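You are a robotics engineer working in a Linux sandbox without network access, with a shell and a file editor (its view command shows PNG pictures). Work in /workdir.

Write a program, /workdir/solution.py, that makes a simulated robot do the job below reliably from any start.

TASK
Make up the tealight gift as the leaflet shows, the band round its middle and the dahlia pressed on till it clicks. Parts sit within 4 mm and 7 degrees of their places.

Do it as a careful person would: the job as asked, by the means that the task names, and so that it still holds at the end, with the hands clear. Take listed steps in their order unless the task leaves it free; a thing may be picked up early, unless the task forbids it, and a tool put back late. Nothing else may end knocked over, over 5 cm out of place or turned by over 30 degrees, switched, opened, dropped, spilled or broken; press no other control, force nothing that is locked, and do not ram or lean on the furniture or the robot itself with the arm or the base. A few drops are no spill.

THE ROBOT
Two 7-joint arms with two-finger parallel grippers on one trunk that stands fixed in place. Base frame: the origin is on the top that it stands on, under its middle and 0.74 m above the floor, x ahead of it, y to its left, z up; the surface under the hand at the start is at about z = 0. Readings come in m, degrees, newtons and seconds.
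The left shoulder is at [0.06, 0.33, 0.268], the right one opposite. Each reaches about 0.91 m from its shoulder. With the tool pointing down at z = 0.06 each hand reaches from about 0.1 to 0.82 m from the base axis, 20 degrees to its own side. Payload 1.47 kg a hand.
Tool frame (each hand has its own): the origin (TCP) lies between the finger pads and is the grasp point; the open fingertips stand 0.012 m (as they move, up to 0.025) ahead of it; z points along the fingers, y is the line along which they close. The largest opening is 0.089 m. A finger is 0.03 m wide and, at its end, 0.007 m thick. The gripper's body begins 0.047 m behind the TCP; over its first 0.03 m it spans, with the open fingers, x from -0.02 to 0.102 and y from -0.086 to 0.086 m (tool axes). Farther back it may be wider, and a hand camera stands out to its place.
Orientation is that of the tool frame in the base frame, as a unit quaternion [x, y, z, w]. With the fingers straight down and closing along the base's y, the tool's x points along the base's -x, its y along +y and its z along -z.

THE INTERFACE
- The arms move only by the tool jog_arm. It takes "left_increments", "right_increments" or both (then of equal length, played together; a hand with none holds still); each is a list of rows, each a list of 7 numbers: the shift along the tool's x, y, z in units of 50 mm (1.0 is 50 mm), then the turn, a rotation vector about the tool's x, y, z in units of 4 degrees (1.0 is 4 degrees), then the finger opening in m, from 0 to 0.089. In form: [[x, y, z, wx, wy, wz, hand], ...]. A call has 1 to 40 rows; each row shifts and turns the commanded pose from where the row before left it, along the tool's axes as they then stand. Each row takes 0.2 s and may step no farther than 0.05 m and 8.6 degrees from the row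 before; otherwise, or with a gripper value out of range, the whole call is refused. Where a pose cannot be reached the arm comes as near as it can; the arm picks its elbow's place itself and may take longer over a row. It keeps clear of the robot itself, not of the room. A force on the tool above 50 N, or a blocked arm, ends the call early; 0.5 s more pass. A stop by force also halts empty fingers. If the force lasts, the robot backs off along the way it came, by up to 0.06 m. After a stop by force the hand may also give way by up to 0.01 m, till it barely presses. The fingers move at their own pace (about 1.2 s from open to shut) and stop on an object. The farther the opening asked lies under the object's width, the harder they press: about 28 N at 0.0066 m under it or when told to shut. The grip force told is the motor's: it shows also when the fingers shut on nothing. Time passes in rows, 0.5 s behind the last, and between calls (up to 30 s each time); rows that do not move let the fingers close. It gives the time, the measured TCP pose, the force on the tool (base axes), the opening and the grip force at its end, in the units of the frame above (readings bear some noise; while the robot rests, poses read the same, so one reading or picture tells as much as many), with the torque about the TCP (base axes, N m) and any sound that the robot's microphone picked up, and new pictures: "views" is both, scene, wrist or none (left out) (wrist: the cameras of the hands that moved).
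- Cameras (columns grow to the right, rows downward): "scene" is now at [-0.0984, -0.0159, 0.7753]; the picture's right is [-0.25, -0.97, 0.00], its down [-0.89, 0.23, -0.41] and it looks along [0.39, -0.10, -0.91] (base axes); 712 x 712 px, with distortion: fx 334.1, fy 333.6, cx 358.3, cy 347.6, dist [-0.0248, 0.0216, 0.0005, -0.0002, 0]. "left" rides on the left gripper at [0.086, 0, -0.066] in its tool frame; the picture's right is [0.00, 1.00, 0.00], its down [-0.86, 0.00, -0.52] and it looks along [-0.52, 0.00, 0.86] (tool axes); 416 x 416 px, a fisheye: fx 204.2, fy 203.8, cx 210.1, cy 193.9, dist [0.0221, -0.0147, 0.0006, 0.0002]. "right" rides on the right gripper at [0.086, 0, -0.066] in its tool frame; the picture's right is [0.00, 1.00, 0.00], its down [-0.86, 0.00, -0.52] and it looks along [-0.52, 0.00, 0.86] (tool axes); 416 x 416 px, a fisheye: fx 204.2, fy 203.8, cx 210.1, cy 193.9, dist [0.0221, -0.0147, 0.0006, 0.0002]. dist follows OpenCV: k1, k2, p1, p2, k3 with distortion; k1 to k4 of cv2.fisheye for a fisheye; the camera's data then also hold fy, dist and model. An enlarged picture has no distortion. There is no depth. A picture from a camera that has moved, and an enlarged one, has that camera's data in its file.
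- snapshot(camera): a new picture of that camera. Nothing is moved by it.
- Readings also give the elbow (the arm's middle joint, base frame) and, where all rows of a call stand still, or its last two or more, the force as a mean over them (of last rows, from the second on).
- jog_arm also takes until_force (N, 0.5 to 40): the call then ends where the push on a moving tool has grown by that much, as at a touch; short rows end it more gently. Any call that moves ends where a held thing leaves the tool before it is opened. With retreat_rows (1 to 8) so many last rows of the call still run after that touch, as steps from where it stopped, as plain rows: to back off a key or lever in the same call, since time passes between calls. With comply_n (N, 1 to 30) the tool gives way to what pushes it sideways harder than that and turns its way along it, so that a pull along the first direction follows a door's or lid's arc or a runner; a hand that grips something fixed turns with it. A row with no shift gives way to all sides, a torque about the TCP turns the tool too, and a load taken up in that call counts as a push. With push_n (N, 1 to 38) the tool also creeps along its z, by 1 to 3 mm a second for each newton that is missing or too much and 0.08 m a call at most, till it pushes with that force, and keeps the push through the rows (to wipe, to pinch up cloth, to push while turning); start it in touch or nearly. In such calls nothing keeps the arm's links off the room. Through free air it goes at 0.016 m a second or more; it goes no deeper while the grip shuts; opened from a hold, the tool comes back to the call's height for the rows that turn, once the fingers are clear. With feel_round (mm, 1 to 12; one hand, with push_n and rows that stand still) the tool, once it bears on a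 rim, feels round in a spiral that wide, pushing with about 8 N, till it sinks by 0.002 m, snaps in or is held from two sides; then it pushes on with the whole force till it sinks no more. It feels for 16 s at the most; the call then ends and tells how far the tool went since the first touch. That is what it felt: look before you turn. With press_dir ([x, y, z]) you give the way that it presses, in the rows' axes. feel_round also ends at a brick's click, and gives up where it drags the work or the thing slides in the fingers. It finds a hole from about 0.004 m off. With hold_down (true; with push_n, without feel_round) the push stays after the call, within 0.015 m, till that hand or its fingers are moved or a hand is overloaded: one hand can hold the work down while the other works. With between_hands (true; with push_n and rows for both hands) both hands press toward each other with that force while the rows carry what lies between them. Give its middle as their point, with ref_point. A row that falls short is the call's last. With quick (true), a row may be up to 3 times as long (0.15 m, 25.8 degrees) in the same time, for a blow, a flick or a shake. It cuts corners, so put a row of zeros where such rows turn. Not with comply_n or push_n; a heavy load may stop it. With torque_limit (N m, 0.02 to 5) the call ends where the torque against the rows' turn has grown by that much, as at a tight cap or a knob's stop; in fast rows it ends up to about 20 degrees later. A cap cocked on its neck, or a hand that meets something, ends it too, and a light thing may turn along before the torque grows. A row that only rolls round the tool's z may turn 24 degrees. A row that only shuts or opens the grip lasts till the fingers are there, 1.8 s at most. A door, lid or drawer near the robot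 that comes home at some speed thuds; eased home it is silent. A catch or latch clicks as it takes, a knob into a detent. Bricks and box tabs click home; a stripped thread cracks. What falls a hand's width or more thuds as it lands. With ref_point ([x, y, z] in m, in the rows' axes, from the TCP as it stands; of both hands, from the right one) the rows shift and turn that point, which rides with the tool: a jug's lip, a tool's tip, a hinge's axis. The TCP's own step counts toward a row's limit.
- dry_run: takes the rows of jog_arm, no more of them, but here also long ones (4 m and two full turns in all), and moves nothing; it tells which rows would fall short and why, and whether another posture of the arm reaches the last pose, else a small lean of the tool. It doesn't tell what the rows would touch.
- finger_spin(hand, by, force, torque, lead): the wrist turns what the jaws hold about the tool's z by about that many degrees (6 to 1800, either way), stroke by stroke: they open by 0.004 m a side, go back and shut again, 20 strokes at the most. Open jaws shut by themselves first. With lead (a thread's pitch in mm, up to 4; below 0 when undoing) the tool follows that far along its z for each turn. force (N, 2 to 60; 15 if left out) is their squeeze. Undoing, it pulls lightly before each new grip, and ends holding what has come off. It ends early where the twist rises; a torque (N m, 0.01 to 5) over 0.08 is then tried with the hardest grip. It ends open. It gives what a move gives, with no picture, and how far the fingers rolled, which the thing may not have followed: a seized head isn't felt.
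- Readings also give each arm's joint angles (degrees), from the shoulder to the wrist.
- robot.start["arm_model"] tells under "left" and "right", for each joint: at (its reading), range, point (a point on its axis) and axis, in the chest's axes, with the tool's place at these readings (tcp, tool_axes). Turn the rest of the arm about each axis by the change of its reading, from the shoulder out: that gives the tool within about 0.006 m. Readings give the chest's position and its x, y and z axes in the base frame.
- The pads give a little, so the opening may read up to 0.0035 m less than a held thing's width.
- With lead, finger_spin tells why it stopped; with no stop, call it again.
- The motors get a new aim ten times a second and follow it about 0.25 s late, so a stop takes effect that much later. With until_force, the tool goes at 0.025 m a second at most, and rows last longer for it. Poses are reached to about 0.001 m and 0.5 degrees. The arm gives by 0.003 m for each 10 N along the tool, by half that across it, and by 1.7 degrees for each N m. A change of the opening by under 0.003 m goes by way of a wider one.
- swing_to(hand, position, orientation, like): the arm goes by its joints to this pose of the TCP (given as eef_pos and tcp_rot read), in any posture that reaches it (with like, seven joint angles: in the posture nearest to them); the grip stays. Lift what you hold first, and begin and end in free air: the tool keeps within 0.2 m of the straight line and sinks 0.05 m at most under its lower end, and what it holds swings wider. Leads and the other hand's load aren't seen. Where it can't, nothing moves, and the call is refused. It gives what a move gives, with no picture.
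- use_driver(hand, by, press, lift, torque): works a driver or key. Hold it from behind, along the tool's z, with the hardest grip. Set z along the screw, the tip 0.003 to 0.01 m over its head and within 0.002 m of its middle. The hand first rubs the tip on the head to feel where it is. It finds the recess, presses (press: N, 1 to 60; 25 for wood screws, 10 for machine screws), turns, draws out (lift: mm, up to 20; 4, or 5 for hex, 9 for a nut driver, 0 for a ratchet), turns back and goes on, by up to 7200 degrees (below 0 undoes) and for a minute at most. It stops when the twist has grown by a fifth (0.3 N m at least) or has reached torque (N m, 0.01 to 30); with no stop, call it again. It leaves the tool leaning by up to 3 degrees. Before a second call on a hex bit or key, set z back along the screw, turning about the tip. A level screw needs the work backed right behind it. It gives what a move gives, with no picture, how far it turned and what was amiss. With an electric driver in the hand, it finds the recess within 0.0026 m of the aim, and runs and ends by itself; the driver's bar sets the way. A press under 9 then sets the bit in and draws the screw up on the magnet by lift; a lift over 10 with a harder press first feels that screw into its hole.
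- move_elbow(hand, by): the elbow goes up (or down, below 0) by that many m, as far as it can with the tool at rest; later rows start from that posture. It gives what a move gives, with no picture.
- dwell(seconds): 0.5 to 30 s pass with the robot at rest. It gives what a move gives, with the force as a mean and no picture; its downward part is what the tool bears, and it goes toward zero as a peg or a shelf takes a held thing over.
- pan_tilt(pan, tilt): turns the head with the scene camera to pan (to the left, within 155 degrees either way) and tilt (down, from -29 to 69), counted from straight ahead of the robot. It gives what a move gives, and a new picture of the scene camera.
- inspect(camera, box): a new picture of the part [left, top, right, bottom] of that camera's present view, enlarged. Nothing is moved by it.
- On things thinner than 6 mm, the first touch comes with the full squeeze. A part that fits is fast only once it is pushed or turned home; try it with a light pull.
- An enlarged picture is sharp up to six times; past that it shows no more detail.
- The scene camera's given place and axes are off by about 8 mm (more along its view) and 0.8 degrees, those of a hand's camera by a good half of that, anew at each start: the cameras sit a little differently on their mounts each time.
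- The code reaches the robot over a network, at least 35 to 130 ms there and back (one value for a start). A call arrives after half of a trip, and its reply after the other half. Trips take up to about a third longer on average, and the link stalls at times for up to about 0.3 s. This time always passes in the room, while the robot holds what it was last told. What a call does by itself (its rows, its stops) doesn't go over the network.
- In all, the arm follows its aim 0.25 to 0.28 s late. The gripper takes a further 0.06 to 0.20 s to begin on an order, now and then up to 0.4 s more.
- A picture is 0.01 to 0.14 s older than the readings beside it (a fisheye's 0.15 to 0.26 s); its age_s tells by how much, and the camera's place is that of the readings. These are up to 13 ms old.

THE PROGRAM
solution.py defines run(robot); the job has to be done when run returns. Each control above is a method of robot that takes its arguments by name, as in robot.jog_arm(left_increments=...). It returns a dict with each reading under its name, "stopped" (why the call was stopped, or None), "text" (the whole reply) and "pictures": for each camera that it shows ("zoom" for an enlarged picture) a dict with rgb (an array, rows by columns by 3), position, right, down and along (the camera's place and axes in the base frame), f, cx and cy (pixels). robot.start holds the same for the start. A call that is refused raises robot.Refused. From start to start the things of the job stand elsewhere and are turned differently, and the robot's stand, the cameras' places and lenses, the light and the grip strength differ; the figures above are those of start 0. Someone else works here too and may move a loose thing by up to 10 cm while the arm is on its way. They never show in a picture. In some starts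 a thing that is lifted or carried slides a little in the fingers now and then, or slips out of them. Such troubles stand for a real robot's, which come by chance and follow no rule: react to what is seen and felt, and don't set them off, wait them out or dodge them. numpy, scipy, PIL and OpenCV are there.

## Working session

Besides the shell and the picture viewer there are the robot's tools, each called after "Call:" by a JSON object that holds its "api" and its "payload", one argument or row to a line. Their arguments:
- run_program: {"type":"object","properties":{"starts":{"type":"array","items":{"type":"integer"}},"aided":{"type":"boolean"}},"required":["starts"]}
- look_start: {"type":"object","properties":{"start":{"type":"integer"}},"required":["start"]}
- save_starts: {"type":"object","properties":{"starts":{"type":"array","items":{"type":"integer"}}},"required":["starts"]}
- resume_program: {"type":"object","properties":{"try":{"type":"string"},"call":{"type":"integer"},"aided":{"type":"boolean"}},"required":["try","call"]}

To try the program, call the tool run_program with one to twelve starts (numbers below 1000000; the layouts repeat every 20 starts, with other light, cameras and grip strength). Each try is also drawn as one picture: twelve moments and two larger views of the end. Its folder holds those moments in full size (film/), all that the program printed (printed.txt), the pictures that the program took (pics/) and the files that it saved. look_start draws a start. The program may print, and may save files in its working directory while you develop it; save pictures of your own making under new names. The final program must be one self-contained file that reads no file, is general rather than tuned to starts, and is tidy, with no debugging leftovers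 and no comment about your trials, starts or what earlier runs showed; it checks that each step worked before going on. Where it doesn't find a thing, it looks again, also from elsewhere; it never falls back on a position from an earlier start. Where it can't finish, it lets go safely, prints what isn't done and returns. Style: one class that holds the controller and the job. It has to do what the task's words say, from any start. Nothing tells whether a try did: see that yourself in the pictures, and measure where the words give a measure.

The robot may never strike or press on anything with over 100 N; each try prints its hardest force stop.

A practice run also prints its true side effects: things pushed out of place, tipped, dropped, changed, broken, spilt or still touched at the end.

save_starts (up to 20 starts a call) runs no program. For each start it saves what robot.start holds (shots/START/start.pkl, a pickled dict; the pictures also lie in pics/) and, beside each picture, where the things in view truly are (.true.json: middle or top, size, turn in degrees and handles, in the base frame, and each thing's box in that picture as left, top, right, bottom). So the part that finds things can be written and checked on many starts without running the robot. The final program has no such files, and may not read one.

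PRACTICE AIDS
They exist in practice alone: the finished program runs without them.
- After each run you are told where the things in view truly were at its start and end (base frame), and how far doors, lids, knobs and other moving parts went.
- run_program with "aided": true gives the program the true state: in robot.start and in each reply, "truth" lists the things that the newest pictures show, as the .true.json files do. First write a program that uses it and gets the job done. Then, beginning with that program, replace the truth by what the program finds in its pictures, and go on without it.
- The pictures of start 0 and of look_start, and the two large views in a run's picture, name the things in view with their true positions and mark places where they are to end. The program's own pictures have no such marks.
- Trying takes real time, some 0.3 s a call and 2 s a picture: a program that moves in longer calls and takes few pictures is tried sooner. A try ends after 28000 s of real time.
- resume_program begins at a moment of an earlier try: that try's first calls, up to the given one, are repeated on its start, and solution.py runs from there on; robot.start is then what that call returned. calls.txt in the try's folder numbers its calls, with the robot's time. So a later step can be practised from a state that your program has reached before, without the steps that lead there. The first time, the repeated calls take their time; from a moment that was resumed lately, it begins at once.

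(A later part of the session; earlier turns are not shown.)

```bash
cd /workdir; cat dev/job.py
```

```text
# ---------------------------------------------------------------- the controller and the job

SLOTS = (('peach', 60), ('peach', -60), ('ivory', 20), ('ivory', -20))
TRAY_FLOOR, LID_SEAT, BAND_TOP = 2.0, 4.5, 25.8
OVERHANG = 37
# A box that slides without this push on its lid (N) rattles, and the tealights creep out of their places.
STEADYING = 2
LEANS = (0, 10, -10, 20, -20, 35, -35, 50)
WORK_ZONE = block(95, 50, 40)


def sits_at(part, goal, tolerance=3.0):
    """Whether a part was measured to lie at a pose, in any of its symmetric turns."""
    if not part.sure:
        return False
    T, points = inv(goal) @ part.T, part.kind.body.points
    askew = 0.6 * abs(wrap(heading(T), 180)) if part.kind.period == 180 else 0
    return max(distance(goal, part.T), askew) < tolerance and abs(apply(T, points) - points)[:, 2].max() < 3 * MM


def either_way(T):
    return [T, T @ HALF_TURN]


def facing(T, direction):
    """T or its half turn, whichever points more like the other pose."""
    return T if T[:3, 0] @ direction[:3, 0] > 0 else T @ HALF_TURN


class GiftMaker:
    """Keeps a model of the table and works from it; a step that goes wrong raises RuntimeError and is redone."""

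    def __init__(self, robot):
        self.robot, self.reading, self.moving = robot, robot.start, False
        self.hands = [SimpleNamespace(name=name, side=side, aim=None, opening=80.0, mount=np.eye(4), part=None,
                                      grip=None, source=None) for name, side in (('left', 1), ('right', -1))]
        self.parts = [self.new_part(name) for name in 'lid tray dahlia band peach peach ivory ivory'.split()]
        self.board = self.bench = self.reserved = self.scene_error = self.attempt = None
        self.clicked = False

    # ------------------------------------------------------------ the model of the table

    @staticmethod
    def new_part(name, T=None, sure=False):
        return SimpleNamespace(identity=object(), name=name, kind=KINDS[name], T=T, sure=sure, roll=0, failed=[])

    def part(self, name):
        """The part of that name, which has to have been seen."""
        part = next((p for p in self.parts if p.name == name), None)
        if part and part.T is None:
            raise RuntimeError(f'the {name} is nowhere to be seen')
        return part

    def others(self, *skip):
        return [p for p in self.parts if p.T is not None and p not in skip]

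    def neighbours(self, part, within):
        """The parts that come that near to one, the nearest first."""
        gaps = [(gap(p.kind.body, p.T, part.kind.body, part.T), p) for p in self.others(part)
                if distance(p.T, part.T) < 175 + within]
        return [p for between, p in sorted(gaps, key=lambda item: item[0]) if between < within]

    def riders(self, base):
        """The loose parts that move along with the tray or the box."""
        if base.T is None or base.name not in ('tray', 'box'):
            return []
        names, size = (('peach', 'ivory'), (75, 12, 6)) if base.name == 'tray' else (('band',), (96, 8, 6))
        return [p for p in self.others(*(hand.part for hand in self.hands))
                if p.name in names and (abs(difference(base.T, p.T)[:3]) < size).all()]

    def note(self, part, T):
        """Records that a part has moved, with what rides on it."""
        for rider in self.riders(part):
            rider.T = T @ inv(part.T) @ rider.T
        part.T = T

    def room(self, model, T, *skip):
        """The gap between a placed shape and the parts or furniture around it."""
        return min([gap(model, T, p.kind.body, p.T) for p in self.others(*skip) if distance(p.T, T) < 260]
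                   + [gap(model, T, TRUNK, np.eye(4)), gap(model, T, BACKDROP, self.board)])

    def hand_room(self, hand, T, narrow, wide, *skip):
        """The gap around a hand at a pose; below 0 also where it is out of reach or meets the board or table."""
        model = hand_shape(round(narrow), round(wide))
        if strain(hand, T) == np.inf or not self.above_floor(model, T, 0.7):
            return -1
        return min([self.room(model, T, *skip)] + [gap(model, T, hand_shape(50, 50), self.tool(other))
                                                   for other in self.hands if other is not hand and other.part])

    def above_floor(self, model, T, margin):
        low = bottom(model, T)
        return low > 8 + margin or (low > margin and gap(model, T, BOARD, self.board) > margin)

    def lies_well(self, part):
        """Whether a part lies upright and level on the board, so that it can be gripped exactly."""
        d = difference(self.board, part.T)
        return not part.roll and tilt(part.T) < 2 and (abs(d[:3]) < (155, 385, 2.5)).all()

    # ------------------------------------------------------------ moving the arms

    def tool(self, hand):
        T = pose(self.reading[hand.name + '_eef_pos'])
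        T[:3, :3] = Rotation.from_quat(self.reading[hand.name + '_tcp_rot']).as_matrix()
        return T

    def finger_gap(self, hand):
        return self.reading[hand.name + '_finger_gap'] / MM

    def order(self, control, **arguments):
        """Runs a control of the robot, listens, and checks that the hands still hold their parts."""
        self.reading = getattr(self.robot, control)(**arguments)
        self.moving = control != 'dwell'
        self.clicked |= any(line.startswith('heard') and ('snap' in line or 'click' in line)
                            for line in self.reading['text'].splitlines())
        for hand in self.hands:
            if hand.part:
                self.note(hand.part, self.tool(hand) @ hand.grip)
        for hand in self.hands:
            if hand.part and self.finger_gap(hand) < hand.opening + 1.2:
                part, hand.part = hand.part, None
                self.set_fingers(hand, part.kind.width + 9)
                raise RuntimeError(f'the {part.name} slipped out of the fingers')

    def move_together(self, goals, step=30.0, turn=8.0, touch=None, press=None):
        """Moves hands straight to their goals, or till they meet a force of touch N; tells whether they did.

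        With press, the hand keeps pressing down with that force on the way.
        """
        starts = [self.tool(hand) if hand.aim is None else hand.aim for hand, _ in goals]
        n = max(path_length(hand, start, T, step, turn) for start, (hand, T) in zip(starts, goals))
        rows = {}
        for start, (hand, T) in zip(starts, goals):
            path, hand.aim = straight_path(hand, start, T, n), None
            rows[hand.name + '_increments'] = [
                (difference(a, b) / [50, 50, 50, 4, 4, 4]).round(5).tolist() + [float(hand.opening * MM)]
                for a, b in zip(path, path[1:])]
        guard = {'until_force': touch} if touch else {}
        if press:
            guard.update(push_n=press, press_dir=(-starts[0][2, :3]).tolist())
        for k in range(0, n, 40):
            self.order('jog_arm', **{key: value[k:k + 40] for key, value in rows.items()}, **guard)
            stopped = self.reading['stopped']
            if stopped and touch and 'as was asked' in stopped:
                return True
            if stopped:
                raise RuntimeError(stopped)
        for start, (hand, T) in zip(starts, goals):
            miss = difference(T, self.tool(hand))
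            if np.linalg.norm(miss[:3]) > 8 or np.linalg.norm(miss[3:]) > 3:
                raise RuntimeError(f'the {hand.name} hand fell short of its goal')
            # Part of the miss is chance; the rest, more of it after a long way, shows where the arm really aims.
            share = min(1, 0.4 + np.linalg.norm(T[:3, 3] - start[:3, 3]) / 0.15)
            hand.aim = None if press else T @ motion(share * np.append(miss[:3] * MM, np.radians(miss[3:])))
        return False

    def move(self, hand, T, **how):
        return self.move_together([(hand, T)], **how)

    def settle(self, hand, T, tolerance=0.45):
        """Moves a hand till its reading agrees with the pose."""
        for _ in range(8):
            if (abs(difference(T, self.tool(hand))) < tolerance * np.array([1, 1, 1.5, 0.8, 0.8, 0.6])).all():
                break
            self.move(hand, T, step=12)

    def set_fingers(self, hand, opening):
        hand.opening = opening
        self.order('jog_arm', **{hand.name + '_increments': [[0, 0, 0, 0, 0, 0, float(opening * MM)]]})

    def swing(self, hand, T):
        """Moves an arm by its joints; tells whether the robot found a way."""
        hand.aim = None
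        try:
            self.order('swing_to', hand=hand.name, position=T[:3, 3].tolist(), like=posture(hand, T),
                       orientation=Rotation.from_matrix(T[:3, :3]).as_quat().tolist())
        except self.robot.Refused:
            return False
        if self.reading['stopped']:
            raise RuntimeError(self.reading['stopped'])
        return True

    def gate(self, hand, T):
        """The pose in free air, over T or else nearer to the middle of the table, by which a hand comes and goes."""
        high = at_least(160, T)
        inward = np.array([0.36 - T[0, 3], -T[1, 3], 0])
        gates = [pose(share * inward) @ high for share in (0, 0.15, 0.3, 0.5)]
        return next((U for U in gates if self.board is None or self.hand_room(hand, U, 40, 75) > 8), high)

    def go(self, hand, T):
        """Takes an empty hand through free air to a pose."""
        def is_clear(path, margin):
            return self.board is None or all(self.hand_room(hand, U, 40, 75) > margin for U in path[1:-1])

        here = self.tool(hand)
        if path_length(hand, here, T, 160, 25) > 1 or not is_clear(straight_path(hand, here, T, 6), 5):
            if here[2, 3] < 0.12 or (here[2, 3] < 0.15 and hand.aim is not None):
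                self.move(hand, self.gate(hand, here))
            gate = self.gate(hand, T)
            for x, y, z in (gate[:3, 3], (0.33, np.clip(T[1, 3], -0.15, 0.15), 0.32), (0.36, 0.25 * hand.side, 0.32)):
                way = [self.tool(hand), pose((x, y, z) - gate[:3, 3]) @ gate, gate][:2 + (z != gate[2, 3])]
                if all(is_clear(swing_path(hand, a, b), 8) for a, b in zip(way, way[1:])) and all(
                        self.swing(hand, stop) for stop in way[1:]):
                    break
            else:
                raise RuntimeError(f'the {hand.name} hand has no clear way')
        if np.linalg.norm(difference(self.tool(hand), T)) > 3:
            self.move(hand, T)

    def park(self, hand):
        """Takes a hand up and aside, from where its camera overlooks that side of the table."""
        self.go(hand, pose((0.30, 0.43 * hand.side, 0.45), 180) @ DOWN)

    def travel(self, hand, T):
        """Takes a hand to a pose after the other one, if idle, has made way."""
        for other in self.hands:
            if other is not hand and not other.part:
                self.park(other)
        self.go(hand, T)

    # ------------------------------------------------------------ looking

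    def zoom(self, camera, uv, size):
        """An enlarged picture of the square that holds these pixels."""
        uv = np.clip(uv, 0, size - 1)
        half = np.clip(np.ptp(uv, axis=0).max() / 2 + 3, 35, size // 2 - 1)
        centre = np.clip((uv.min(0) + uv.max(0)) / 2, half, size - 1 - half)
        box = [int(value) for value in (*(centre - half), *(centre + half))]
        return self.robot.inspect(camera=camera, box=box)['pictures']['zoom']

    def photo(self, hand, points):
        """An enlarged view of these points from a hand at rest."""
        if self.moving:
            self.order('dwell', seconds=0.5)
        tool, lens = self.tool(hand), self.robot.start['pictures'][hand.name]
        q = apply(inv(tool @ MOUNT), points)
        r = np.hypot(q[:, :1], q[:, 1:2]) + 1e-9
        picture = self.zoom(hand.name, q[:, :2] / r * np.arctan2(r, q[:, 2:]) * lens['f'] + [lens['cx'], lens['cy']],
                            len(lens['rgb']))
        T = camera_pose(picture)
        T[:3, 3] = tool[:3, 3] - T[:3, :3] @ inv(MOUNT)[:3, 3]
        fingers = [planes_of(apply(self.tool(h), solid * MM)) for h in self.hands
                   for solid in finger_solids(self.finger_gap(h) - 1, self.finger_gap(h) + 1)]
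        return make_view(picture, T @ hand.mount, fingers)

    def photo_of(self, hand, part, margin):
        points = part.kind.body.points
        return self.photo(hand, apply(part.T, points + np.sign(points.round(6)) * [margin * MM, margin * MM, 0]))

    def showing(self, view, part):
        """The view, with the parts that may hide this one."""
        hiding = [solid for p in self.neighbours(part, 25) for solid in solids_at(p.kind.body, p.T)]
        return SimpleNamespace(**{**vars(view), 'blockers': view.blockers + hiding})

    def scene_views(self, error):
        head = self.robot.pan_tilt(pan=0, tilt=62)['pictures']['scene']
        whole = make_view(head, camera_pose(head))
        pictures = [self.zoom('scene', project(whole, corners((0.06, 0.58), (y - 0.22, y + 0.22), (0,))),
                              len(head['rgb'])) for y in (0.38, 0, -0.38)]
        return [make_view(picture, error @ camera_pose(picture)) for picture in pictures]

    def overview(self, hand):
        y = self.tool(hand)[1, 3] * 0.85
        return self.photo(hand, corners((0.08, 0.54), (y - 0.22, y + 0.22), (0,)))

    def calibrate(self, hand):
        """Finds how a hand's camera sits on its mount, from views of the board's grid."""
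        for y in (40, 130, -40):
            pairs = []
            for yaw, lean in ((10, 30), (40, -10), (110, 15), (170, 35), (200, -5)):
                T = pose(yaw=yaw * hand.side) @ DOWN @ pose(pitch=lean)
                T[:3, 3] = (0.33, y * MM * hand.side, BOARD_TOP) - apply(T @ MOUNT, [0, 0, 0.19])
                if pairs:
                    self.move(hand, T)
                else:
                    hand.mount = np.eye(4)
                    self.travel(hand, T)
                view = self.photo(hand, apply(T @ MOUNT, corners((-0.6, 0.6), (-0.6, 0.5), (1,))))
                pairs.append((view.T, *pose_over_grid(view)))
            pairs = [(told, seen) for told, seen, marks in pairs if marks > 60]
            if len(pairs) >= 4:
                hand.mount, misfit = mount_error(pairs)
                if np.median(abs(misfit).max(1)) < 0.7:
                    return
        raise RuntimeError(f"the {hand.name} camera can't be checked against the board's grid")

    def get_bearings(self):
        """Finds the board, and corrects all three cameras."""
        for hand in self.hands:
            self.park(hand)
        seen, quality = find_board(self.scene_views(np.eye(4)))
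        if quality < 0.3:
            raise RuntimeError('the board is nowhere to be seen')
        self.board = level(seen, BOARD_TOP)
        views = []
        for hand in self.hands:
            self.calibrate(hand)
            self.park(hand)
            views.append(self.overview(hand))
< truncated lines 301-528 >
...goal)
            if ends:
                self.move(hand, ends[0], step=10)
                self.move(hand, ends[1], step=20, turn=6)
                return
        raise RuntimeError(f'the {hand.part.name} has no clear way')

    def lower(self, hand, goal, entry, force, slack):
        """Lines the held part up at the entry height and lowers it till it bears; tells whether that was at the goal."""
        self.settle(hand, shift(z=entry) @ goal @ inv(hand.grip), slack / 5.5)
        for _ in range(2):
            self.move(hand, shift(z=-3) @ goal @ inv(hand.grip), step=3, touch=force)
            height = (hand.part.T[2, 3] - goal[2, 3]) / MM
            if height < 2:
                break
        if height < slack:
            hand.grip = inv(self.tool(hand)) @ shift(z=-height) @ hand.part.T
            self.note(hand.part, self.tool(hand) @ hand.grip)
        return height < slack

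    def put_down(self, hand, goal):
        self.carry(hand, [goal])
        if not self.lower(hand, goal, 14, 2, 9):
            raise RuntimeError(f'something lies under the {hand.part.name}')
        self.release(hand)

    def plan_righting(self, part, spots):
        """Plans to set a band that has rolled over down on an edge, from which it tips onto its bottom."""
        goals = [rolled(T, -70 * np.sign(part.roll)) for T in spots]
        goals = [shift(z=8 - bottom(part.kind.outline, T)) @ T for T in goals]
        plans = [self.plan(part, [T @ pose(yaw=turn) for T in goals], turns=[turn], leans=(-20, 50))
                 for turn in (0, 180)]
        return min((plan for plan in plans if plan and plan.cost < 150), key=lambda plan: plan.cost, default=None)

    def set_aside(self, part):
        """Moves a measured part to a free spot on the board, and turns it up on the way if need be."""
        for spots in self.free_spots(part):
            plan = (part.roll and self.plan_righting(part, spots)) or self.plan(part, spots)
            if plan:
                self.grasp(plan)
                self.put_down(plan.hand, plan.goal)
                part.T, part.roll = level(plan.goal @ shift(z=15), BOARD_TOP), 0
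                return
        raise RuntimeError(f"the {part.name} can't be moved from where it lies")

    def fetch(self, part, goals=(), tolerance=3.0, **choices):
        """Grips a part for one of the goals and gives the plan.

        Gives None if the part is there already, or first had to be looked at, set aside or cleared of a neighbour.
        """
        plan = (goals and self.plan(part, goals, **choices)) or self.plan(part)
        if not plan and not part.sure:
            return self.examine(part)
        if not plan:
            close = [p for p in self.neighbours(part, 100) if p.name != 'box' and part not in self.riders(p)]
            plans = (self.plan(p) for k, p in enumerate(close) if self.plan(part, ignore=close[:k + 1]))
            plan, goals = next(filter(None, plans), None), ()
            if not plan:
                raise RuntimeError(f"the {part.name} can't be reached")
            part = plan.part
        self.locate(part, plan)
        if any(sits_at(part, goal, tolerance) for goal in goals) and not part.roll:
            return None
        plan = goals and self.lies_well(part) and self.plan(part, goals, **choices)
        if not plan:
            return self.set_aside(part)
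        self.grasp(plan)
        return plan

    def make_room(self, *staying):
        """Sets one part aside that lies in the reserved zone; tells whether there was one."""
        for part in self.others(*staying):
            if gap(part.kind.body, part.T, *self.reserved) < 0:
                self.fetch(part)
                return True
        return False

    def assemble(self, plan, base, entry, force):
        """Puts the held part in or on another one, looking at both before each try; gives the pose aimed at."""
        hand, part, seat = plan.hand, plan.part, inv(base.T) @ plan.goal
        for nudge in (0, 0, 0.8, -0.8):
            sides = sorted((65, -65), key=lambda y: distance(part.T, base.T @ seat @ shift(y=y)))
            self.carry(hand, [base.T @ seat @ shift(x, y) for x in (35, 0) for y in sides])
            self.check_grip(hand)
            self.confirm(hand, base)
            goal = base.T @ seat @ shift(x=nudge)
            self.carry(hand, [goal])
            self.clicked = False
            if self.lower(hand, goal, entry, force, 2.5):
                return goal
        raise RuntimeError(f"the {part.name} won't go on the {base.name}")

    # ------------------------------------------------------------ the steps of the leaflet

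    def place_tray(self):
        tray = self.part('tray')
        if not self.make_room(tray, *self.riders(tray)):
            plan = self.fetch(tray, either_way(self.bench), 6)
            if plan:
                self.put_down(plan.hand, plan.goal)

    def filled_slots(self):
        tray = self.part('tray')
        return {slot: p for name, slot in SLOTS for p in self.others()
                if p.name == name and sits_at(p, tray.T @ shift(slot, 0, TRAY_FLOOR), 2.5)}

    def add_tealight(self, name, slot):
        tray, filled = self.part('tray'), self.filled_slots()
        low, high = (difference(tray.T, filled[x].T)[0] - x if x in filled else 0 for x in (slot - 40, slot + 40))
        give_way = max(0, low - 1.1) + min(0, high + 1.1)
        goal = tray.T @ shift(slot + np.clip(give_way, -1.2, 1.2), 0, TRAY_FLOOR)
        loose = self.others(tray, *filled.values())
        light = min((p for p in loose if p.name == name), key=lambda p: distance(p.T, goal), default=None)
        if not light:
            raise RuntimeError(f'one {name} tealight is nowhere to be seen')
        for other in loose:
            if other is not light and gap(other.kind.body, other.T, light.kind.body, goal) < -1:
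                return self.fetch(other)
        plan = self.fetch(light, either_way(goal), 1.3, leans=(0,), heights=(11,))
        if plan:
            goal = self.assemble(plan, tray, 20, 2)
            self.settle(plan.hand, shift(z=0.7) @ goal @ inv(plan.hand.grip), 0.6)
            self.release(plan.hand)
            view = self.photo_of(plan.hand, tray, 10)
            for part in [tray] + self.riders(tray):
                self.look_again(view, part, 4)

    def close_lid(self):
        lid, tray = self.part('lid'), self.part('tray')
        seat = tray.T @ shift(z=LID_SEAT)
        if sits_at(lid, seat):
            self.parts = [p for p in self.parts if p.name in ('dahlia', 'band')]
            self.parts.insert(0, self.new_part('box', level(lid.T, BOARD_TOP), sure=True))
            return
        plan = self.fetch(lid, either_way(seat), leans=LEANS[:5])
        if plan:
            self.assemble(plan, tray, 17.5, 3)
            self.release(plan.hand)

    def fit_band(self):
        """The band's bottom has to pass under the tray, so it goes on where the box overhangs the board's edge."""
        box, band = self.part('box'), self.part('band')
        side = 1 if self.board[1, 3] < 0 else -1
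        outer, inner = self.hands[::side]
        edge = self.board @ shift(difference(self.board, self.bench)[0], side * (390 + OVERHANG - 84)) @ pose(
            yaw=90 * side)
        bench, entry, box.T = facing(self.bench, edge), edge @ shift(112, 0, -8), facing(box.T, edge)
        if not box.sure:
            return self.examine(box, [inner])
        if not band.sure and band in self.neighbours(box, 20):
            return self.examine(band, [outer])
        if not self.riders(box):
            lane = np.vstack([apply(T, WORK_ZONE * MM) for T in (box.T, bench, edge, edge @ shift(70))])
            self.reserved = (shape([lane / MM], spacing=10), pose())
            if self.make_room(box, band):
                return
            if not sits_at(band, entry, 6):
                plan = self.fetch(band, either_way(entry), 6)
                if plan:
                    self.put_down(plan.hand, plan.goal)
                return
        threaded = self.riders(box) and difference(box.T, band.T)[0] < 73
        self.hold(inner, box, -71.5)
        if not threaded:
            self.move(inner, edge @ inv(inner.grip), step=12, turn=3, press=STEADYING)
        band.T = facing(band.T, edge) @ HALF_TURN
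        self.hold(outer, band, -3, box)
        if not threaded:
            self.thread(outer, box)
        self.centre_band(outer, inner, bench)

    def hold(self, hand, part, offset, also_see=None):
        """Grips the box or the band with the hand leaning away from where the other hand will be."""
        plan = self.plan(part, hands=[hand], leans=(-16,), turns=[0], offsets=[offset])
        if not plan:
            raise RuntimeError(f"the {part.name} can't be held for sliding the band on")
        self.grasp(plan, also_see)
        hand.source = None

    def thread(self, hand, box):
        """Slides the held band over the overhanging end of the box."""
        def at(along, depth):
            return level(box.T, BOARD_TOP) @ shift(along, 0, -depth) @ HALF_TURN @ inv(hand.grip)

        self.move(hand, at(110, 2.2), step=4)
        for depth in (2.2, 1.4, 3.0, 2.2):
            self.settle(hand, at(101, depth), 0.35)
            if not (self.move(hand, at(91, depth), step=1.2, touch=3)
                    or self.move(hand, at(69, depth + 0.3), step=3, touch=4)):
                return
            self.move(hand, at(104, depth), step=3)
            self.confirm(hand, box)
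        self.move(hand, at(112, 8), step=2, touch=2)
        raise RuntimeError("the band won't go over the end of the box")

    def centre_band(self, outer, inner, bench):
        """Pushes the box through the held band, lifts the two back to the bench, and sets the band exactly."""
        def off_centre():
            return pose(difference(box.T, band.T)[0] * MM * level(box.T)[:3, 0])

        def shift_both(M, **how):
            return self.move_together([(hand, M @ self.tool(hand)) for hand in self.hands], turn=3, **how)

        box, band = inner.part, outer.part
        if self.move(inner, off_centre() @ self.tool(inner), step=5, touch=10, press=STEADYING):
            raise RuntimeError('the band sticks on the box')
        if shift_both(shift(z=6.5) @ level(box.T, BOARD_TOP) @ inv(box.T), step=2, touch=8):
            raise RuntimeError('the band catches on the board')
        shift_both(shift(z=6) @ bench @ inv(box.T), step=10)
        shift_both(shift(z=-6), step=1.2, touch=3)
        for _ in range(4):
            self.confirm(outer, box)
            if distance(off_centre(), pose()) < 0.9:
                break
            self.settle(outer, inv(off_centre()) @ self.tool(outer), 0.6)
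        self.release(inner)
        self.release(outer)
        box.T, band.T, box.sure = level(box.T, BOARD_TOP + 1.5 * MM), level(band.T, BOARD_TOP), False

    def press_dahlia(self):
        dahlia, band = self.part('dahlia'), self.part('band')
        goals = [band.T @ pose((0, 0, BAND_TOP * MM), yaw) for yaw in range(15, 360, 30)]
        if sits_at(dahlia, goals[0]):
            plan = self.plan(dahlia, leans=(0,))
            if not plan:
                raise RuntimeError("the dahlia can't be reached")
            self.grasp(plan)
        else:
            plan = self.fetch(dahlia, goals, leans=LEANS[:3])
            if not plan:
                return
            self.assemble(plan, band, 7, 6)
        if not self.clicked:
            self.move(plan.hand, shift(z=-6) @ self.tool(plan.hand), step=1, touch=10)
        self.release(plan.hand)
        if not self.clicked:
            raise RuntimeError("the dahlia didn't click")
        if not self.look_again(self.photo_of(plan.hand, dahlia, 14), dahlia):
            self.locate(dahlia, plan)

    def next_step(self):
        """The first thing that the leaflet still asks for, as (what, how); None when the gift is made."""
        if self.scene_error is None:
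            return 'finding the board', self.get_bearings
        if not self.others():
            return 'finding the parts', self.survey
        if self.bench is None:
            return 'the tray', self.choose_bench
        box = self.part('box')
        if not box:
            if not sits_at(self.part('tray'), self.bench, 6):
                return 'the tray', self.place_tray
            empty = [(name, slot) for name, slot in SLOTS if slot not in self.filled_slots()]
            if empty:
                return f'the {empty[0][0]} tealights', lambda: self.add_tealight(*empty[0])
            return 'the lid', self.close_lid
        band = self.part('band')
        if self.clicked and self.part('dahlia').sure and distance(band.T, self.part('dahlia').T) < 10:
            return None
        if not (box.sure and sits_at(band, level(box.T, BOARD_TOP), 2.2)):
            return 'the band', self.fit_band
        return 'the dahlia', self.press_dahlia

    def let_go(self):
        """Puts back what the hands still hold, and takes them clear."""
        for hand in self.hands:
            try:
                if hand.part and hand.source is not None:
                    self.put_down(hand, hand.source)
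                elif not hand.part and self.tool(hand)[2, 3] < 0.08:
                    self.move(hand, shift(z=60) @ self.tool(hand), step=10)
            except (RuntimeError, self.robot.Refused) as trouble:
                print(f'While letting go: {trouble}.')
                if hand.part:
                    self.move(hand, shift(z=8 - bottom(hand.part.kind.body, hand.part.T)) @ self.tool(hand),
                              step=3, touch=2)
            if hand.part:
                self.release(hand)
        for hand in self.hands:
            self.park(hand)

    def make_gift(self):
        what, troubles, lost = 'finding the board', 0, False
        for _ in range(120):
            try:
                if lost:
                    self.let_go()
                    if self.others():
                        self.survey()
                    lost = False
                step = self.next_step()
                if not step:
                    what = None
                    break
                (what, action), self.attempt = step, None
                action()
            except (RuntimeError, self.robot.Refused) as trouble:
                print(f'Trouble with {what}: {trouble}.')
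                if self.attempt:
                    self.attempt.part.failed.append((self.attempt.hand, self.attempt.start @ self.attempt.grasp))
                troubles, lost = troubles + 1, True
                if troubles > 14:
                    break
        try:
            self.let_go()
        except (RuntimeError, self.robot.Refused) as trouble:
            print(f"The hands couldn't be taken clear: {trouble}.")
        print(f'Not done: {what}, and whatever follows it on the leaflet.' if what else 'The gift is made up.')


def run(robot):
    GiftMaker(robot).make_gift()
```

```bash
cd /workdir; sed -n 296,535p dev/job.py
```

```text
        views = []
        for hand in self.hands:
            self.calibrate(hand)
            self.park(hand)
            views.append(self.overview(hand))
        board, quality = fit(views, BOARD, self.board, [30, 30, 0, 0, 0, 2], reach=8, tolerance=1.2)
        if quality < 0.4:
            raise RuntimeError("the board's edges don't show clearly")
        self.board, self.scene_error = board, board @ inv(seen)

    def search(self, views, wanted):
        """Looks for the wanted parts in views from one place; gives those that don't show."""
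        evidence = colour_evidence(table_map(views, self.board))
        for name in [part.name for part in wanted]:
            taken = near(self.board @ shift(x=480), 300, 270)
            for other in self.others(*wanted):
                if evidence[other.name] is evidence[name]:
                    taken |= near(other.T, 26, 26)
            T, score = find_part(name, evidence, views[0].T[:3, 3], taken)
            if score < 0.42:
                continue
            part = min((p for p in wanted if p.name == name), key=lambda p: 1e3 if p.T is None else distance(p.T, T))
            wanted = [p for p in wanted if p is not part]
            if part.T is None:
                part.T = T
            elif not part.sure or (25 < distance(part.T, T) < 130 and score > 0.5):
                for moved in [part] + self.riders(part):
                    moved.sure = False
                self.note(part, facing(T, part.T))
        return wanted

    def survey(self):
        """Finds all parts, first with the head's camera, then from other places with those of the hands."""
        for hand in self.hands:
            self.park(hand)
        settled = [p for base in self.others() for p in self.riders(base) if p.sure]
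        settled += [p for lid in self.others() if lid.name == 'lid' for p in self.neighbours(lid, -0.5) if p.sure]
        missing = self.search(self.scene_views(self.scene_error), [p for p in self.parts if p not in settled])
        for lookout, hand in itertools.product((None, 0.13), self.hands):
            if missing:
                if lookout:
                    self.travel(hand, pose((0.33, lookout * hand.side, 0.36), 180) @ DOWN)
                missing = self.search([self.overview(hand)], missing)

    def locate(self, part, plan):
        """Measures a part from two or three places around the planned grasp."""
        hand, hover = plan.hand, shift(z=60) @ plan.start @ plan.grasp
        axes = pose(yaw=heading(hover @ DOWN))
        around = [axes @ shift(x, y, 55) @ inv(axes) @ hover
                  for x, y in ((70, 0), (40, 70), (40, -70), (0, 80), (0, -80), (-40, 0))]
        around = [T for T in around if self.hand_room(hand, T, 40, 75) > 10]
        hand.opening, photos, part.sure, self.attempt = plan.opening, [], False, plan
        places = around[:1] + [hover] + around[1:2]
        for place in places:
            self.travel(hand, place)
            photos.append(self.photo_of(hand, part, 28))
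            views = [self.showing(photo, part) for photo in photos]
            last = place is places[-1]
            if len(views) > 1 or last:
                T, quality = find_pose(views, part.kind, part.T, self.board, last)
                if quality > (0.38 if last else part.kind.clear_fit):
                    part.T, part.sure = T, True
                    part.roll = band_roll(views, T) if part.name == 'band' else 0
                    for rider in self.riders(part):
                        self.look_again(photos[-1], rider)
                    if tilt(T) < 2 and any(part in self.riders(p) for p in self.others() if p.name == 'tray'):
                        part.T = level(T, BOARD_TOP + TRAY_FLOOR * MM)
                        self.look_again(photos[-1], part)
                    return
        raise RuntimeError(f'the {part.name} is not where it was')

    def examine(self, part, hands=None):
        """Measures a part, with one of these hands if it can, even where other parts leave no room to grip it."""
        plan = self.plan(part, hands=hands) or self.plan(part, ignore=self.others())
        if not plan:
            raise RuntimeError(f"the {part.name} can't be reached")
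        self.locate(part, plan)

    def look_again(self, view, part, doubt=6):
        """Corrects the place of a part that lies about where it was; tells whether it showed there."""
        views = [self.showing(view, part)]
        T, quality = max((measure(views, part.kind, [(part.T, 0)], d) for d in (1.5, 3, doubt)), key=lambda f: f[1])
        part.sure = quality > 0.38
        if part.sure:
            self.note(part, T)
            for hand in self.hands:
                if hand.part is part:
                    hand.grip = inv(self.tool(hand)) @ T
        return part.sure

    def confirm(self, hand, part):
        if not self.look_again(self.photo_of(hand, part, 14), part):
            raise RuntimeError(f'the {part.name} is not where it was')

    def check_grip(self, hand):
        """Measures how the held part sits in the fingers now."""
        part, view = hand.part, self.photo_of(hand, hand.part, 10)
        tool = self.tool(hand)
        T, quality = fit([view], part.kind.outline, part.T, [5, 0.7, 5, 0, 6, 0.5], tool[:3, :3])
        if quality < 0.35 or np.linalg.norm(difference(part.T, T)[:3]) > 7:
            raise RuntimeError(f'the {part.name} has shifted in the fingers')
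        hand.grip, part.T = inv(tool) @ T, T

    # ------------------------------------------------------------ planning

    def route(self, hand, part, start, grip, goal):
        """The ends of the lowest clear, level way for a part held by grip from start to above goal; or None."""
        body, width, riders = part.kind.body, part.kind.width, self.riders(part)
        for lift in (24, 32, 42, 56):
            height = max(bottom(body, goal), 8) + lift - min(12, max(0, bottom(body, goal) - 12))
            a, b = (shift(z=height - bottom(body, T)) @ T @ inv(grip) for T in (start, goal))
            if all(self.room(body, T @ grip, part, *riders) > 3.5 and self.hand_room(hand, T, width, width, part) > 3.5
                   for T in straight_path(hand, a, b, path_length(hand, a, b, 18, 12))):
                return a, b
        return None

    def plan(self, part, goals=(), hands=None, leans=LEANS, turns=None, offsets=None, heights=None, ignore=()):
        """The easiest clear way to grip a part and take it to one of the goals (none: only to grip it); or None."""
        width, riders, heights = part.kind.width, self.riders(part), heights or part.kind.heights
        ignore = [*ignore, *(p for p in self.neighbours(part, -0.5) if p.kind.width < width)]
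        starts = [part.T @ pose(yaw=turn) for turn in turns or range(0, 360, part.kind.period)]
        grasps = [(hand, grasp_pose(width, height, offset, lean), 1.5 * abs(lean) + 0.3 * abs(offset)
                   + 15 * (height - heights[0]) + 0.03 * distance(self.tool(hand), part.T))
                  for hand, lean, offset, height in itertools.product(
                      hands or self.hands, leans, offsets or part.kind.offsets, heights)]
        queue = []
        for g, (hand, grasp, price) in enumerate(grasps):
            ends = [(e, strain(hand, goal @ grasp) + 0.03 * distance(goal, part.T), wrist_angle(hand, goal @ grasp),
                     azimuth(hand, goal)) for e, goal in enumerate(goals)]
            for s, start in enumerate(starts):
                T = start @ grasp
                cost = price + max(strain(hand, T), strain(hand, at_least(160, T))) + sum(
                    np.interp(np.linalg.norm(difference(T, U)), [0, 60], [80, 15]) for h, U in part.failed if h is hand)
                wrist, bearing = wrist_angle(hand, T), azimuth(hand, start)
                queue += [(cost + more + 0.15 * abs(hand.side * (w - wrist) + b - bearing), 0, g, s, e)
                          for e, more, w, b in ends or [(0, 0.05 * abs(wrist), wrist, bearing)] if cost + more < np.inf]

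        def crowding(room):
            return np.inf if room < 0.7 else 4 * max(0, 10 - room)

        @cache
        def at_start(g, s):
            hand, grasp, _ = grasps[g]
            path = [starts[s] @ grasp, starts[s] @ shift(z=20) @ grasp, shift(z=60) @ starts[s] @ grasp]
            return min((price + crowding(min(self.hand_room(hand, T, width, opening, part, *ignore) for T in path)),
                        opening) for opening, price in ((width + 18, 0), (width + 9, 12)))

        @cache
        def at_goal(g, e):
            hand, grasp, _ = grasps[g]
            bases = [p for p in self.others() if distance(p.T, goals[e]) < 65 and p.name in ('tray', 'band', 'box')]
            skip = [part, *riders, *bases, *(rider for base in bases for rider in self.riders(base))]
            return crowding(self.hand_room(hand, goals[e] @ grasp, width, width + 10, *skip))

        heapq.heapify(queue)
        blocked = 0
        while queue and blocked < 25:
            cost, stage, g, s, e = heapq.heappop(queue)
            hand, grasp, _ = grasps[g]
            if stage < (2 if goals else 1):
                cost += at_goal(g, e) if stage else at_start(g, s)[0]
                if cost < np.inf:
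                    heapq.heappush(queue, (cost, stage + 1, g, s, e))
            elif not goals or self.route(hand, part, starts[s], inv(grasp), goals[e]):
                return SimpleNamespace(part=part, hand=hand, grasp=grasp, start=starts[s], opening=at_start(g, s)[1],
                                       goal=goals[e] if goals else None, cost=cost)
            else:
                blocked += 1
        return None

    def free_spots(self, part):
        """Yields lists of nearby poses on the board, away from other parts and the reserved zone, the best first."""
        places = sorted((self.board @ shift(x, y) @ pose(yaw=90) for x in range(-120, 121, 20)
                         for y in range(-300, 301, 20)), key=lambda T: distance(T, part.T))
        turns = range(0, 360, 180 if part.roll or part.kind.offsets is ALONG else 45)
        for margin, hands in ((25, all), (12, all), (12, any), (6, any)):
            spots = []
            for T in places:
                if (len(spots) < 8 and hands(270 < distance(T, shoulder(hand)) < 620 for hand in self.hands)
                        and all(distance(T, U) > 50 for U in spots + [part.T])
                        and gap(part.kind.body, T, *self.reserved) > 10
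                        and self.room(part.kind.body, T, part) > margin):
                    spots.append(T)
            if len(spots) > (2 if margin > 12 else 0):
                yield [T @ pose(yaw=turn) for T in spots for turn in turns]

    def choose_bench(self):
        """Picks the place to work at: along the board, in reach of both hands, with few parts in the way."""
        zone, loose = shape([WORK_ZONE], spacing=8), self.others(self.part('tray'))

        def cost(T):
            gaps = [gap(p.kind.body, p.T, zone, T) for p in loose if distance(p.T, T) < 230]
            return sum(100 if g < 0 else max(0, 20 - g) for g in gaps) + 0.15 * distance(T, pose((0.33, 0, 0)))

        self.bench = min((pose((x * MM, y * MM, BOARD_TOP), heading(self.board) + 90)
                          for x in range(300, 371, 14) for y in range(-120, 121, 20)), key=cost)
        self.reserved = (zone, self.bench)

    # ------------------------------------------------------------ picking and placing

    def grasp(self, plan, also_see=None):
        """Grips a part as planned, after a last look from above."""
        hand, part = plan.hand, plan.part
        part.T, hand.opening, self.attempt = plan.start, plan.opening, plan
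        self.travel(hand, shift(z=60) @ part.T @ plan.grasp)
        if abs(self.finger_gap(hand) - plan.opening) > 2:
            self.set_fingers(hand, plan.opening)
        for seen in filter(None, (part, also_see)):
            self.confirm(hand, seen)
        T = part.T @ plan.grasp
        self.settle(hand, part.T @ shift(z=24) @ plan.grasp, 1.0)
        if self.move(hand, T, step=5, touch=4) and self.move(hand, T, step=3, touch=4):
            raise RuntimeError(f'the fingers met something beside the {part.name}')
        self.settle(hand, T, 0.7)
        self.set_fingers(hand, part.kind.width - part.kind.squeeze)
        part.sure = False
        if self.reading[hand.name + '_gripper_force'] < 2 or abs(self.finger_gap(hand) - part.kind.width) > 3.5:
            self.release(hand, plan.opening)
            raise RuntimeError(f'the fingers missed the {part.name}')
        x, _, z, _, pitch, _ = difference(self.tool(hand), T)
        hand.part, hand.source = part, part.T
        hand.grip = pose((x * MM, 0, z * MM), pitch=pitch) @ inv(plan.grasp)

    def release(self, hand, opening=None):
        """Lets go and lifts the hand off."""
        part, hand.part = hand.part, None
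        self.set_fingers(hand, opening or part.kind.width + 10)
        self.move(hand, shift(z=60) @ self.tool(hand), step=15)

    def carry(self, hand, goals):
        """Carries the held part to above the first of the goals that it has a clear way to."""
        for goal in goals:
            ends = self.route(hand, hand.part, hand.part.T, hand.grip, goal)
            if ends:
                self.move(hand, ends[0], step=10)
                self.move(hand, ends[1], step=20, turn=6)
                return
        raise RuntimeError(f'the {hand.part.name} has no clear way')

    def lower(self, hand, goal, entry, force, slack):
```

```bash
cd /workdir; cat dev/tail.py dev/x_drop.py dev/build.sh dev/ed.py dev/res.py dev/t_log.py
```

```text
# ================================================================ development only
import pickle, time, traceback
np.set_printoptions(precision=1, suppress=True, linewidth=200)
LOG = []; OUT = open('log.txt', 'w'); TR = open('trace.txt', 'w'); G = None
def say(*a): print(f'[{G.n} {G.reading["t"]:.0f}s]', *a, file=OUT, flush=True)
def sh(T): return f'{T[:3,3]*1e3} y{heading(T):.1f} t{tilt(T):.1f}'
class Proxy:
    def __init__(s, r): s.r = r; s.start = r.start; s.Refused = r.Refused
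    def __getattr__(s, name):
        def call(**k):
            r = getattr(s.r, name)(**k); G.n += 1
            if r.get('truth'): G.truth = r['truth']
            if name in ('jog_arm', 'swing_to', 'dwell'):
                for h in ('left', 'right'):
                    if h + '_increments' in k or k.get('hand') == h:
                        print(G.n, name, h[0], len(k.get(h + '_increments', [])), np.array(r[h + '_eef_pos']) * 1e3, Rotation.from_matrix(Rotation.from_quat(r[h + '_tcp_rot']).as_matrix() @ DOWN[:3, :3]).as_euler('ZYX', degrees=True), 'F', r[h + '_ft_force'], 'g', round(r[h + '_finger_gap'] * 1e3, 1), r[h + '_gripper_force'], np.round(r[h + '_joint angles']).astype(int), 'STOP' * bool(r['stopped']), file=TR, flush=True)
                extra = [l[:170] for l in r['text'].split('\n') if not l.startswith(('left_', 'right_', 't:', 'chest', 'head')) and 'joints allow' not in l and 'as was asked' not in l]
                F = max(np.linalg.norm(r[h + '_ft_force']) for h in ('left', 'right'))
                if extra or F > 9: say('   !', name, extra, round(F, 1), [np.round(r[h + '_joint angles']).astype(int) for h in ('left', 'right')])
            return r
        return call
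_measure, _fit, _find_part, _mount_error = measure, fit, find_part, mount_error
def keep(tag, views, model, T, q):
    LOG.append(dict(tag=tag, n=G.n, views=[SimpleNamespace(**{**vars(v), 'rgb': cv2.imencode('.webp', v.rgb.astype(np.uint8), [cv2.IMWRITE_WEBP_QUALITY, 97])[1]}) for v in views], model=model, T=T, q=q))
def mount_error(p):
    r = _mount_error(p); say('mount', len(p), difference(np.eye(4), r[0]), abs(r[1]).max(1).round(2).tolist()); return r
def find_part(name, *a):
    r = _find_part(name, *a); say('  found', name, sh(r[0]), round(float(r[1]), 2)); return r
_find_pose = find_pose
def find_pose(views, k, T, B, th):
    r = _find_pose(views, k, T, B, th); name = [n for n in KINDS if KINDS[n] is k][0]
    say('  pose', name, len(views), sh(r[0]), round(float(r[1]), 2), 'moved', round(distance(T, r[0]), 1)); keep('pose', views, name, r[0], r[1]); LOG[-1].update(T0=T, B=B); return r
def measure(views, k, guesses, doubt):
    r = _measure(views, k, guesses, doubt)
    if G.inside == 'look_again' and doubt < 2: G.first = r
    elif G.inside == 'look_again' and doubt == 3: G.first = max(G.first, r, key=lambda f: f[1])
    elif G.inside == 'look_again':
        name = [n for n in KINDS if KINDS[n] is k][0]; r = max(G.first, r, key=lambda f: f[1])
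        say('  look', name, difference(guesses[0][0], r[0])[[0, 1, 5]], round(float(r[1]), 2)); keep('look', views, name, r[0], r[1]); LOG[-1].update(T0=guesses[0][0])
    return r
def fit(views, model, T, *a, **k):
    r = _fit(views, model, T, *a, **k)
    if G.inside == 'check_grip':
        name = [n for n in KINDS if KINDS[n].outline is model][0]
        say('  grip', name, difference(T, r[0]), round(float(r[1]), 2)); keep('grip', views, name, r[0], r[1]); LOG[-1].update(T0=T)
    if model is BOARD: say('board', sh(r[0]), round(float(r[1]), 2)); keep('board', views, 'board', r[0], r[1])
    return r
class Dev(GiftMaker):
    n = 0; inside = None; truth = None
def spy(name, text=None):
    f = getattr(GiftMaker, name)
    def g(self, *a, **k):
        old, self.inside, t = self.inside, name, time.process_time()
        try: r = f(self, *a, **k)
        except RuntimeError as e:
            if not getattr(e, 'said', 0): say('TROUBLE in', name, e); e.said = 1
            raise
        finally: self.inside = old
        if text:
            m = text(r, time.process_time() - t, *a, **k)
            if m: say(m)
        return r
    setattr(Dev, name, g)
def tplan(r, t, part, goals=(), **k):
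    return f' plan {part.name} {len(goals)} {t:.1f}s ' + (f'{r.hand.name[0]} c{r.cost:.0f} o{r.opening:.0f} lean{tilt(r.grasp@DOWN):.0f} off{r.grasp[0,3]*1e3:.0f} j7 {wrist_angle(r.hand, r.start@r.grasp):.0f}' + (f' -> {sh(r.goal)}' if goals else '') if r else 'NONE')
for n in ('look_again', 'check_grip', 'locate', 'assemble', 'carry', 'go', 'order', 'move_together', 'thread', 'centre_band', 'confirm', 'set_aside', 'hold', 'fetch'): spy(n)
spy('plan', tplan)
spy('grasp', lambda r, t, plan, *a: f' held {plan.part.name} gap {G.finger_gap(plan.hand):.1f} {G.reading[plan.hand.name+"_gripper_force"]}N')
spy('lower', lambda r, t, hand, goal, *a: f' lowered {r} {difference(goal, hand.part.T)} z{G.tool(hand)[2, 3] * 1e3:.1f}')
spy('next_step', lambda r, t: f'STEP {r and r[0]}')
spy('choose_bench', lambda r, t: f'bench {sh(G.bench)}')
spy('search', lambda r, t, views, wanted: keep('search', views, 'board', G.board, 0) or f'missing {[p.name for p in r]} {t:.1f}s')
def run(robot):
    global G
    G = Dev(Proxy(robot))
    try: G.make_gift()
    except Exception: traceback.print_exc(file=OUT); raise
    finally: pickle.dump(LOG, open('log.pkl', 'wb')); OUT.close()
# development only: let a part fall near its base, to exercise the recovery
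import os
CASES = [('peach', 1, 0, 12), ('ivory', 2, 0, 15), ('lid', 1, 30, 8), ('band', 1, -62, 0), ('both', 1, 0, 0), ('both', 1, 1, 0),
         ('dahlia', 1, 25, 35), ('peach', 2, 14, 0), ('ivory', 2, 10, 8), ('lid', 1, 2, 3), ('dahlia', 1, 40, 5), ('peach', 2, 25, 36)]
SEEN = {}
def due(name):
    SEEN[name] = SEEN.get(name, 0) + 1
    if (name, SEEN[name]) == CASE[:2]: say('TROUBLE made: drop', CASE); return True
def fall(self, hand):
    w = (hand.part.kind.width + 8) * MM
    self.robot.jog_arm(**{hand.name + '_increments': [[0] * 6 + [w]]})
    self.robot.jog_arm(**{hand.name + '_increments': [[0, 0, -0.7, 0, 0, 0, w]]}); hand.aim = None
    hand.grip = shift(z=35) @ hand.grip
    self.set_fingers(hand, hand.opening)
_assemble, _put_down, _confirm = Dev.assemble, Dev.put_down, Dev.confirm
def drop_assemble(self, plan, base, entry, force):
    if due(plan.part.name):
        self.carry(plan.hand, [plan.goal @ shift(*CASE[2:])]); fall(self, plan.hand)
    return _assemble(self, plan, base, entry, force)
def drop_put_down(self, hand, goal):
    if hand.part.name == 'band' and goal[2, 3] < 0.002 and due('band'):
        self.carry(hand, [shift(0, np.sign(goal[1, 3]) * CASE[2], 8) @ goal]); fall(self, hand)
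    return _put_down(self, hand, goal)
_together = Dev.move_together
def drop_together(self, goals, **k):
    if len(goals) == 2 and k.get('step') == 10 and due('both'):
        _together(self, [(h, pose((T[:3, 3] - self.tool(h)[:3, 3]) / 2) @ self.tool(h)) for h, T in goals], **k)
        fall(self, [h for h in self.hands if h.part.name == ('box', 'band')[CASE[2]]][0])
    return _together(self, goals, **k)
Dev.assemble, Dev.put_down, Dev.move_together = drop_assemble, drop_put_down, drop_together
_run = run
def run(robot):
    global CASE
    CASE = CASES[int(os.getcwd().rstrip('/').split('start')[-1]) % len(CASES)]; print(CASE)
    _run(robot)
#!/bin/sh
cd /workdir; { cat dev/geom.py; echo; echo; cat dev/parts.py dev/body.py dev/job.py; [ "$1" = final ] || cat dev/tail.py; } > solution.py; python3 -m py_compile solution.py && wc -l solution.py; python3 -m pyflakes solution.py 2>/dev/null | head
class F:
    def __init__(s,name): s.name='/workdir/dev/'+name; s.t=open(s.name).read()
    def rep(s,a,b):
        assert s.t.count(a)==1,(s.t.count(a),a); s.t=s.t.replace(a,b); s.save()
    def between(s,a,b,new):
        i=s.t.index(a); k=s.t.index(b,i); s.t=s.t[:i]+new+s.t[k:]; s.save()
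    def save(s): open(s.name,'w').write(s.t)
g,p,b,j,t=[F(n+'.py') for n in ('geom','parts','body','job','tail')]
"""summarise run folders: python3 dev/res.py 025"""
import sys,glob,re
for d in sorted(glob.glob(f'/workdir/runs/{sys.argv[1]}_*'),key=lambda d:int(d.split('start')[1])):
    try: L=open(d+'/log.txt').read().splitlines()
    except OSError: L=[]
    print(d.split('/')[-1],L[-1][:60] if L else '', '| steps',sum('STEP' in l for l in L))
    for l in L:
        if 'TROUBLE' in l or 'Error' in l or ('   ! ' in l and 'snap' not in l): print('    ',l[:int(sys.argv[2]) if len(sys.argv)>2 else 150])
exec(open('/workdir/dev/lib.py').read())
run=glob.glob(f"/workdir/runs/*{sys.argv[1]}")[-1] if "_" in sys.argv[1] else glob.glob(f"/workdir/runs/{int(sys.argv[1]):03d}_*")[0]
L=pickle.load(open(run+'/log.pkl','rb'))
def unpack(v): return SimpleNamespace(**{**vars(v),'rgb':cv2.imdecode(v.rgb,1).astype(np.float32)})
if __name__=='__main__':
    ns=[int(a) for a in sys.argv[2:]]
    ims=[]
    for l in L:
        if l['n'] in ns:
            for v in l['views']:
                v=unpack(v); m=BOARD if l['model']=='board' else KINDS[l['model']].outline
                ims.append(draw(v,m,l['T'])); print(len(ims),l['n'],l['tag'],l['model'],sh(l['T']),round(l['q'],2))
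    c=min(3,len(ims)) if len(ims)!=4 else 2
    montage(ims,c,1400//c if c>1 else 900)
```

```bash
cd /workdir; ls runs/039_start83; grep -n -i "snap\|heard" runs/039_start83/trace.txt | head -20; grep -n "Trouble" runs/039_start83/log.txt | head -3
```

```text
calls.txt
film
film.png
log.pkl
log.txt
pics
printed.txt
solution.py
trace.txt
```

```bash
cd /workdir; cat runs/039_start83/printed.txt | head -30; grep -n "STEP\|TROUBLE\|   ! " runs/039_start83/log.txt | cut -c1-200 | head -70
```

```text
('peach', 2, 25, 36)
Trouble with the tray: the tray slipped out of the fingers.
Trouble with the peach tealights: the peach slipped out of the fingers.
Trouble with the dahlia: the dahlia didn't click.
Trouble with the dahlia: the dahlia didn't click.
Trouble with the dahlia: the dahlia didn't click.
Trouble with the dahlia: the dahlia didn't click.
Trouble with the dahlia: the dahlia didn't click.
Trouble with the dahlia: the dahlia didn't click.
Trouble with the dahlia: the dahlia didn't click.
Trouble with the dahlia: the dahlia can't be moved from where it lies.
Trouble with the dahlia: the dahlia can't be reached.
Trouble with the dahlia: the dahlia can't be reached.
Trouble with the dahlia: the dahlia can't be reached.
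Trouble with the dahlia: the dahlia can't be reached.
Trouble with the dahlia: the dahlia can't be reached.
Not done: the dahlia, and whatever follows it on the leaflet.
1:[0 0s] STEP finding the board
6:[46 65s] STEP finding the parts
16:[50 65s] STEP the tray
18:[50 65s] STEP the tray
24:[69 88s]    ! jog_arm ['stopped in row 7 (left hand): the held thing left the tool; the commanded pose is now the measured one'] 1.4 [array([ 66,  13,   1, 133,  -2,  34, -74]), array([-22, -36,  -
25:[70 92s] TROUBLE in order the tray slipped out of the fingers
35:[77 97s] STEP the tray
42:[98 128s] STEP the tray
45:[104 133s] STEP the peach tealights
56:[139 169s] STEP the peach tealights
62:[153 186s] TROUBLE made: drop ('peach', 2, 25, 36)
63:[159 194s] TROUBLE in order the peach slipped out of the fingers
72:[165 197s] STEP the peach tealights
81:[190 256s] STEP the peach tealights
93:[225 290s] STEP the ivory tealights
106:[254 322s] STEP the ivory tealights
120:[289 359s] STEP the lid
129:[324 399s] STEP the lid
132:[330 404s] STEP the lid
133:[330 404s] STEP the band
140:[356 442s] STEP the band
143:[362 447s] STEP the band
154:[414 520s] STEP the band
158:[424 534s] STEP the dahlia
166:[456 572s]    ! jog_arm ['heard: snap'] 1.2 [array([ 49,  -4,   1, 155,  13,  19, -36]), array([-22, -36,  -1, 111,   0, 104, -22])]
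171:[474 588s]    ! jog_arm [] 9.5 [array([ 49,  -4,   1, 156,  16,  18, -40]), array([-22, -36,  -1, 111,   0, 104, -22])]
183:[492 609s] STEP the band
194:[525 648s] STEP the band
198:[535 662s] STEP the dahlia
202:[545 675s] STEP the dahlia
217:[571 724s] STEP the dahlia
221:[580 734s] STEP the dahlia
236:[608 786s] STEP the dahlia
240:[618 799s] STEP the dahlia
255:[645 853s] STEP the dahlia
259:[654 865s] STEP the dahlia
263:[663 894s]    ! jog_arm [] 9.2 [array([-21, -36,  -1, 111,   0, 104, -22]), array([ 55,  11,   2, 134,   0,  35, -78])]
275:[681 917s] STEP the dahlia
279:[691 929s] STEP the dahlia
294:[717 980s] STEP the dahlia
298:[727 993s] STEP the dahlia
302:[735 1021s]    ! jog_arm [] 10.0 [array([  47,    2,    3,  148,    0,   30, -114]), array([-22, -36,   0, 111,   0, 105, -22])]
314:[753 1043s] STEP the dahlia
322:[762 1055s] TROUBLE in set_aside the dahlia can't be moved from where it lies
334:[777 1100s] STEP the dahlia
338:[777 1100s] TROUBLE in fetch the dahlia can't be reached
350:[792 1120s] STEP the dahlia
354:[792 1120s] TROUBLE in fetch the dahlia can't be reached
366:[807 1142s] STEP the dahlia
370:[807 1142s] TROUBLE in fetch the dahlia can't be reached
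382:[822 1164s] STEP the dahlia
386:[822 1164s] TROUBLE in fetch the dahlia can't be reached
398:[837 1185s] STEP the dahlia
402:[837 1185s] TROUBLE in fetch the dahlia can't be reached
```

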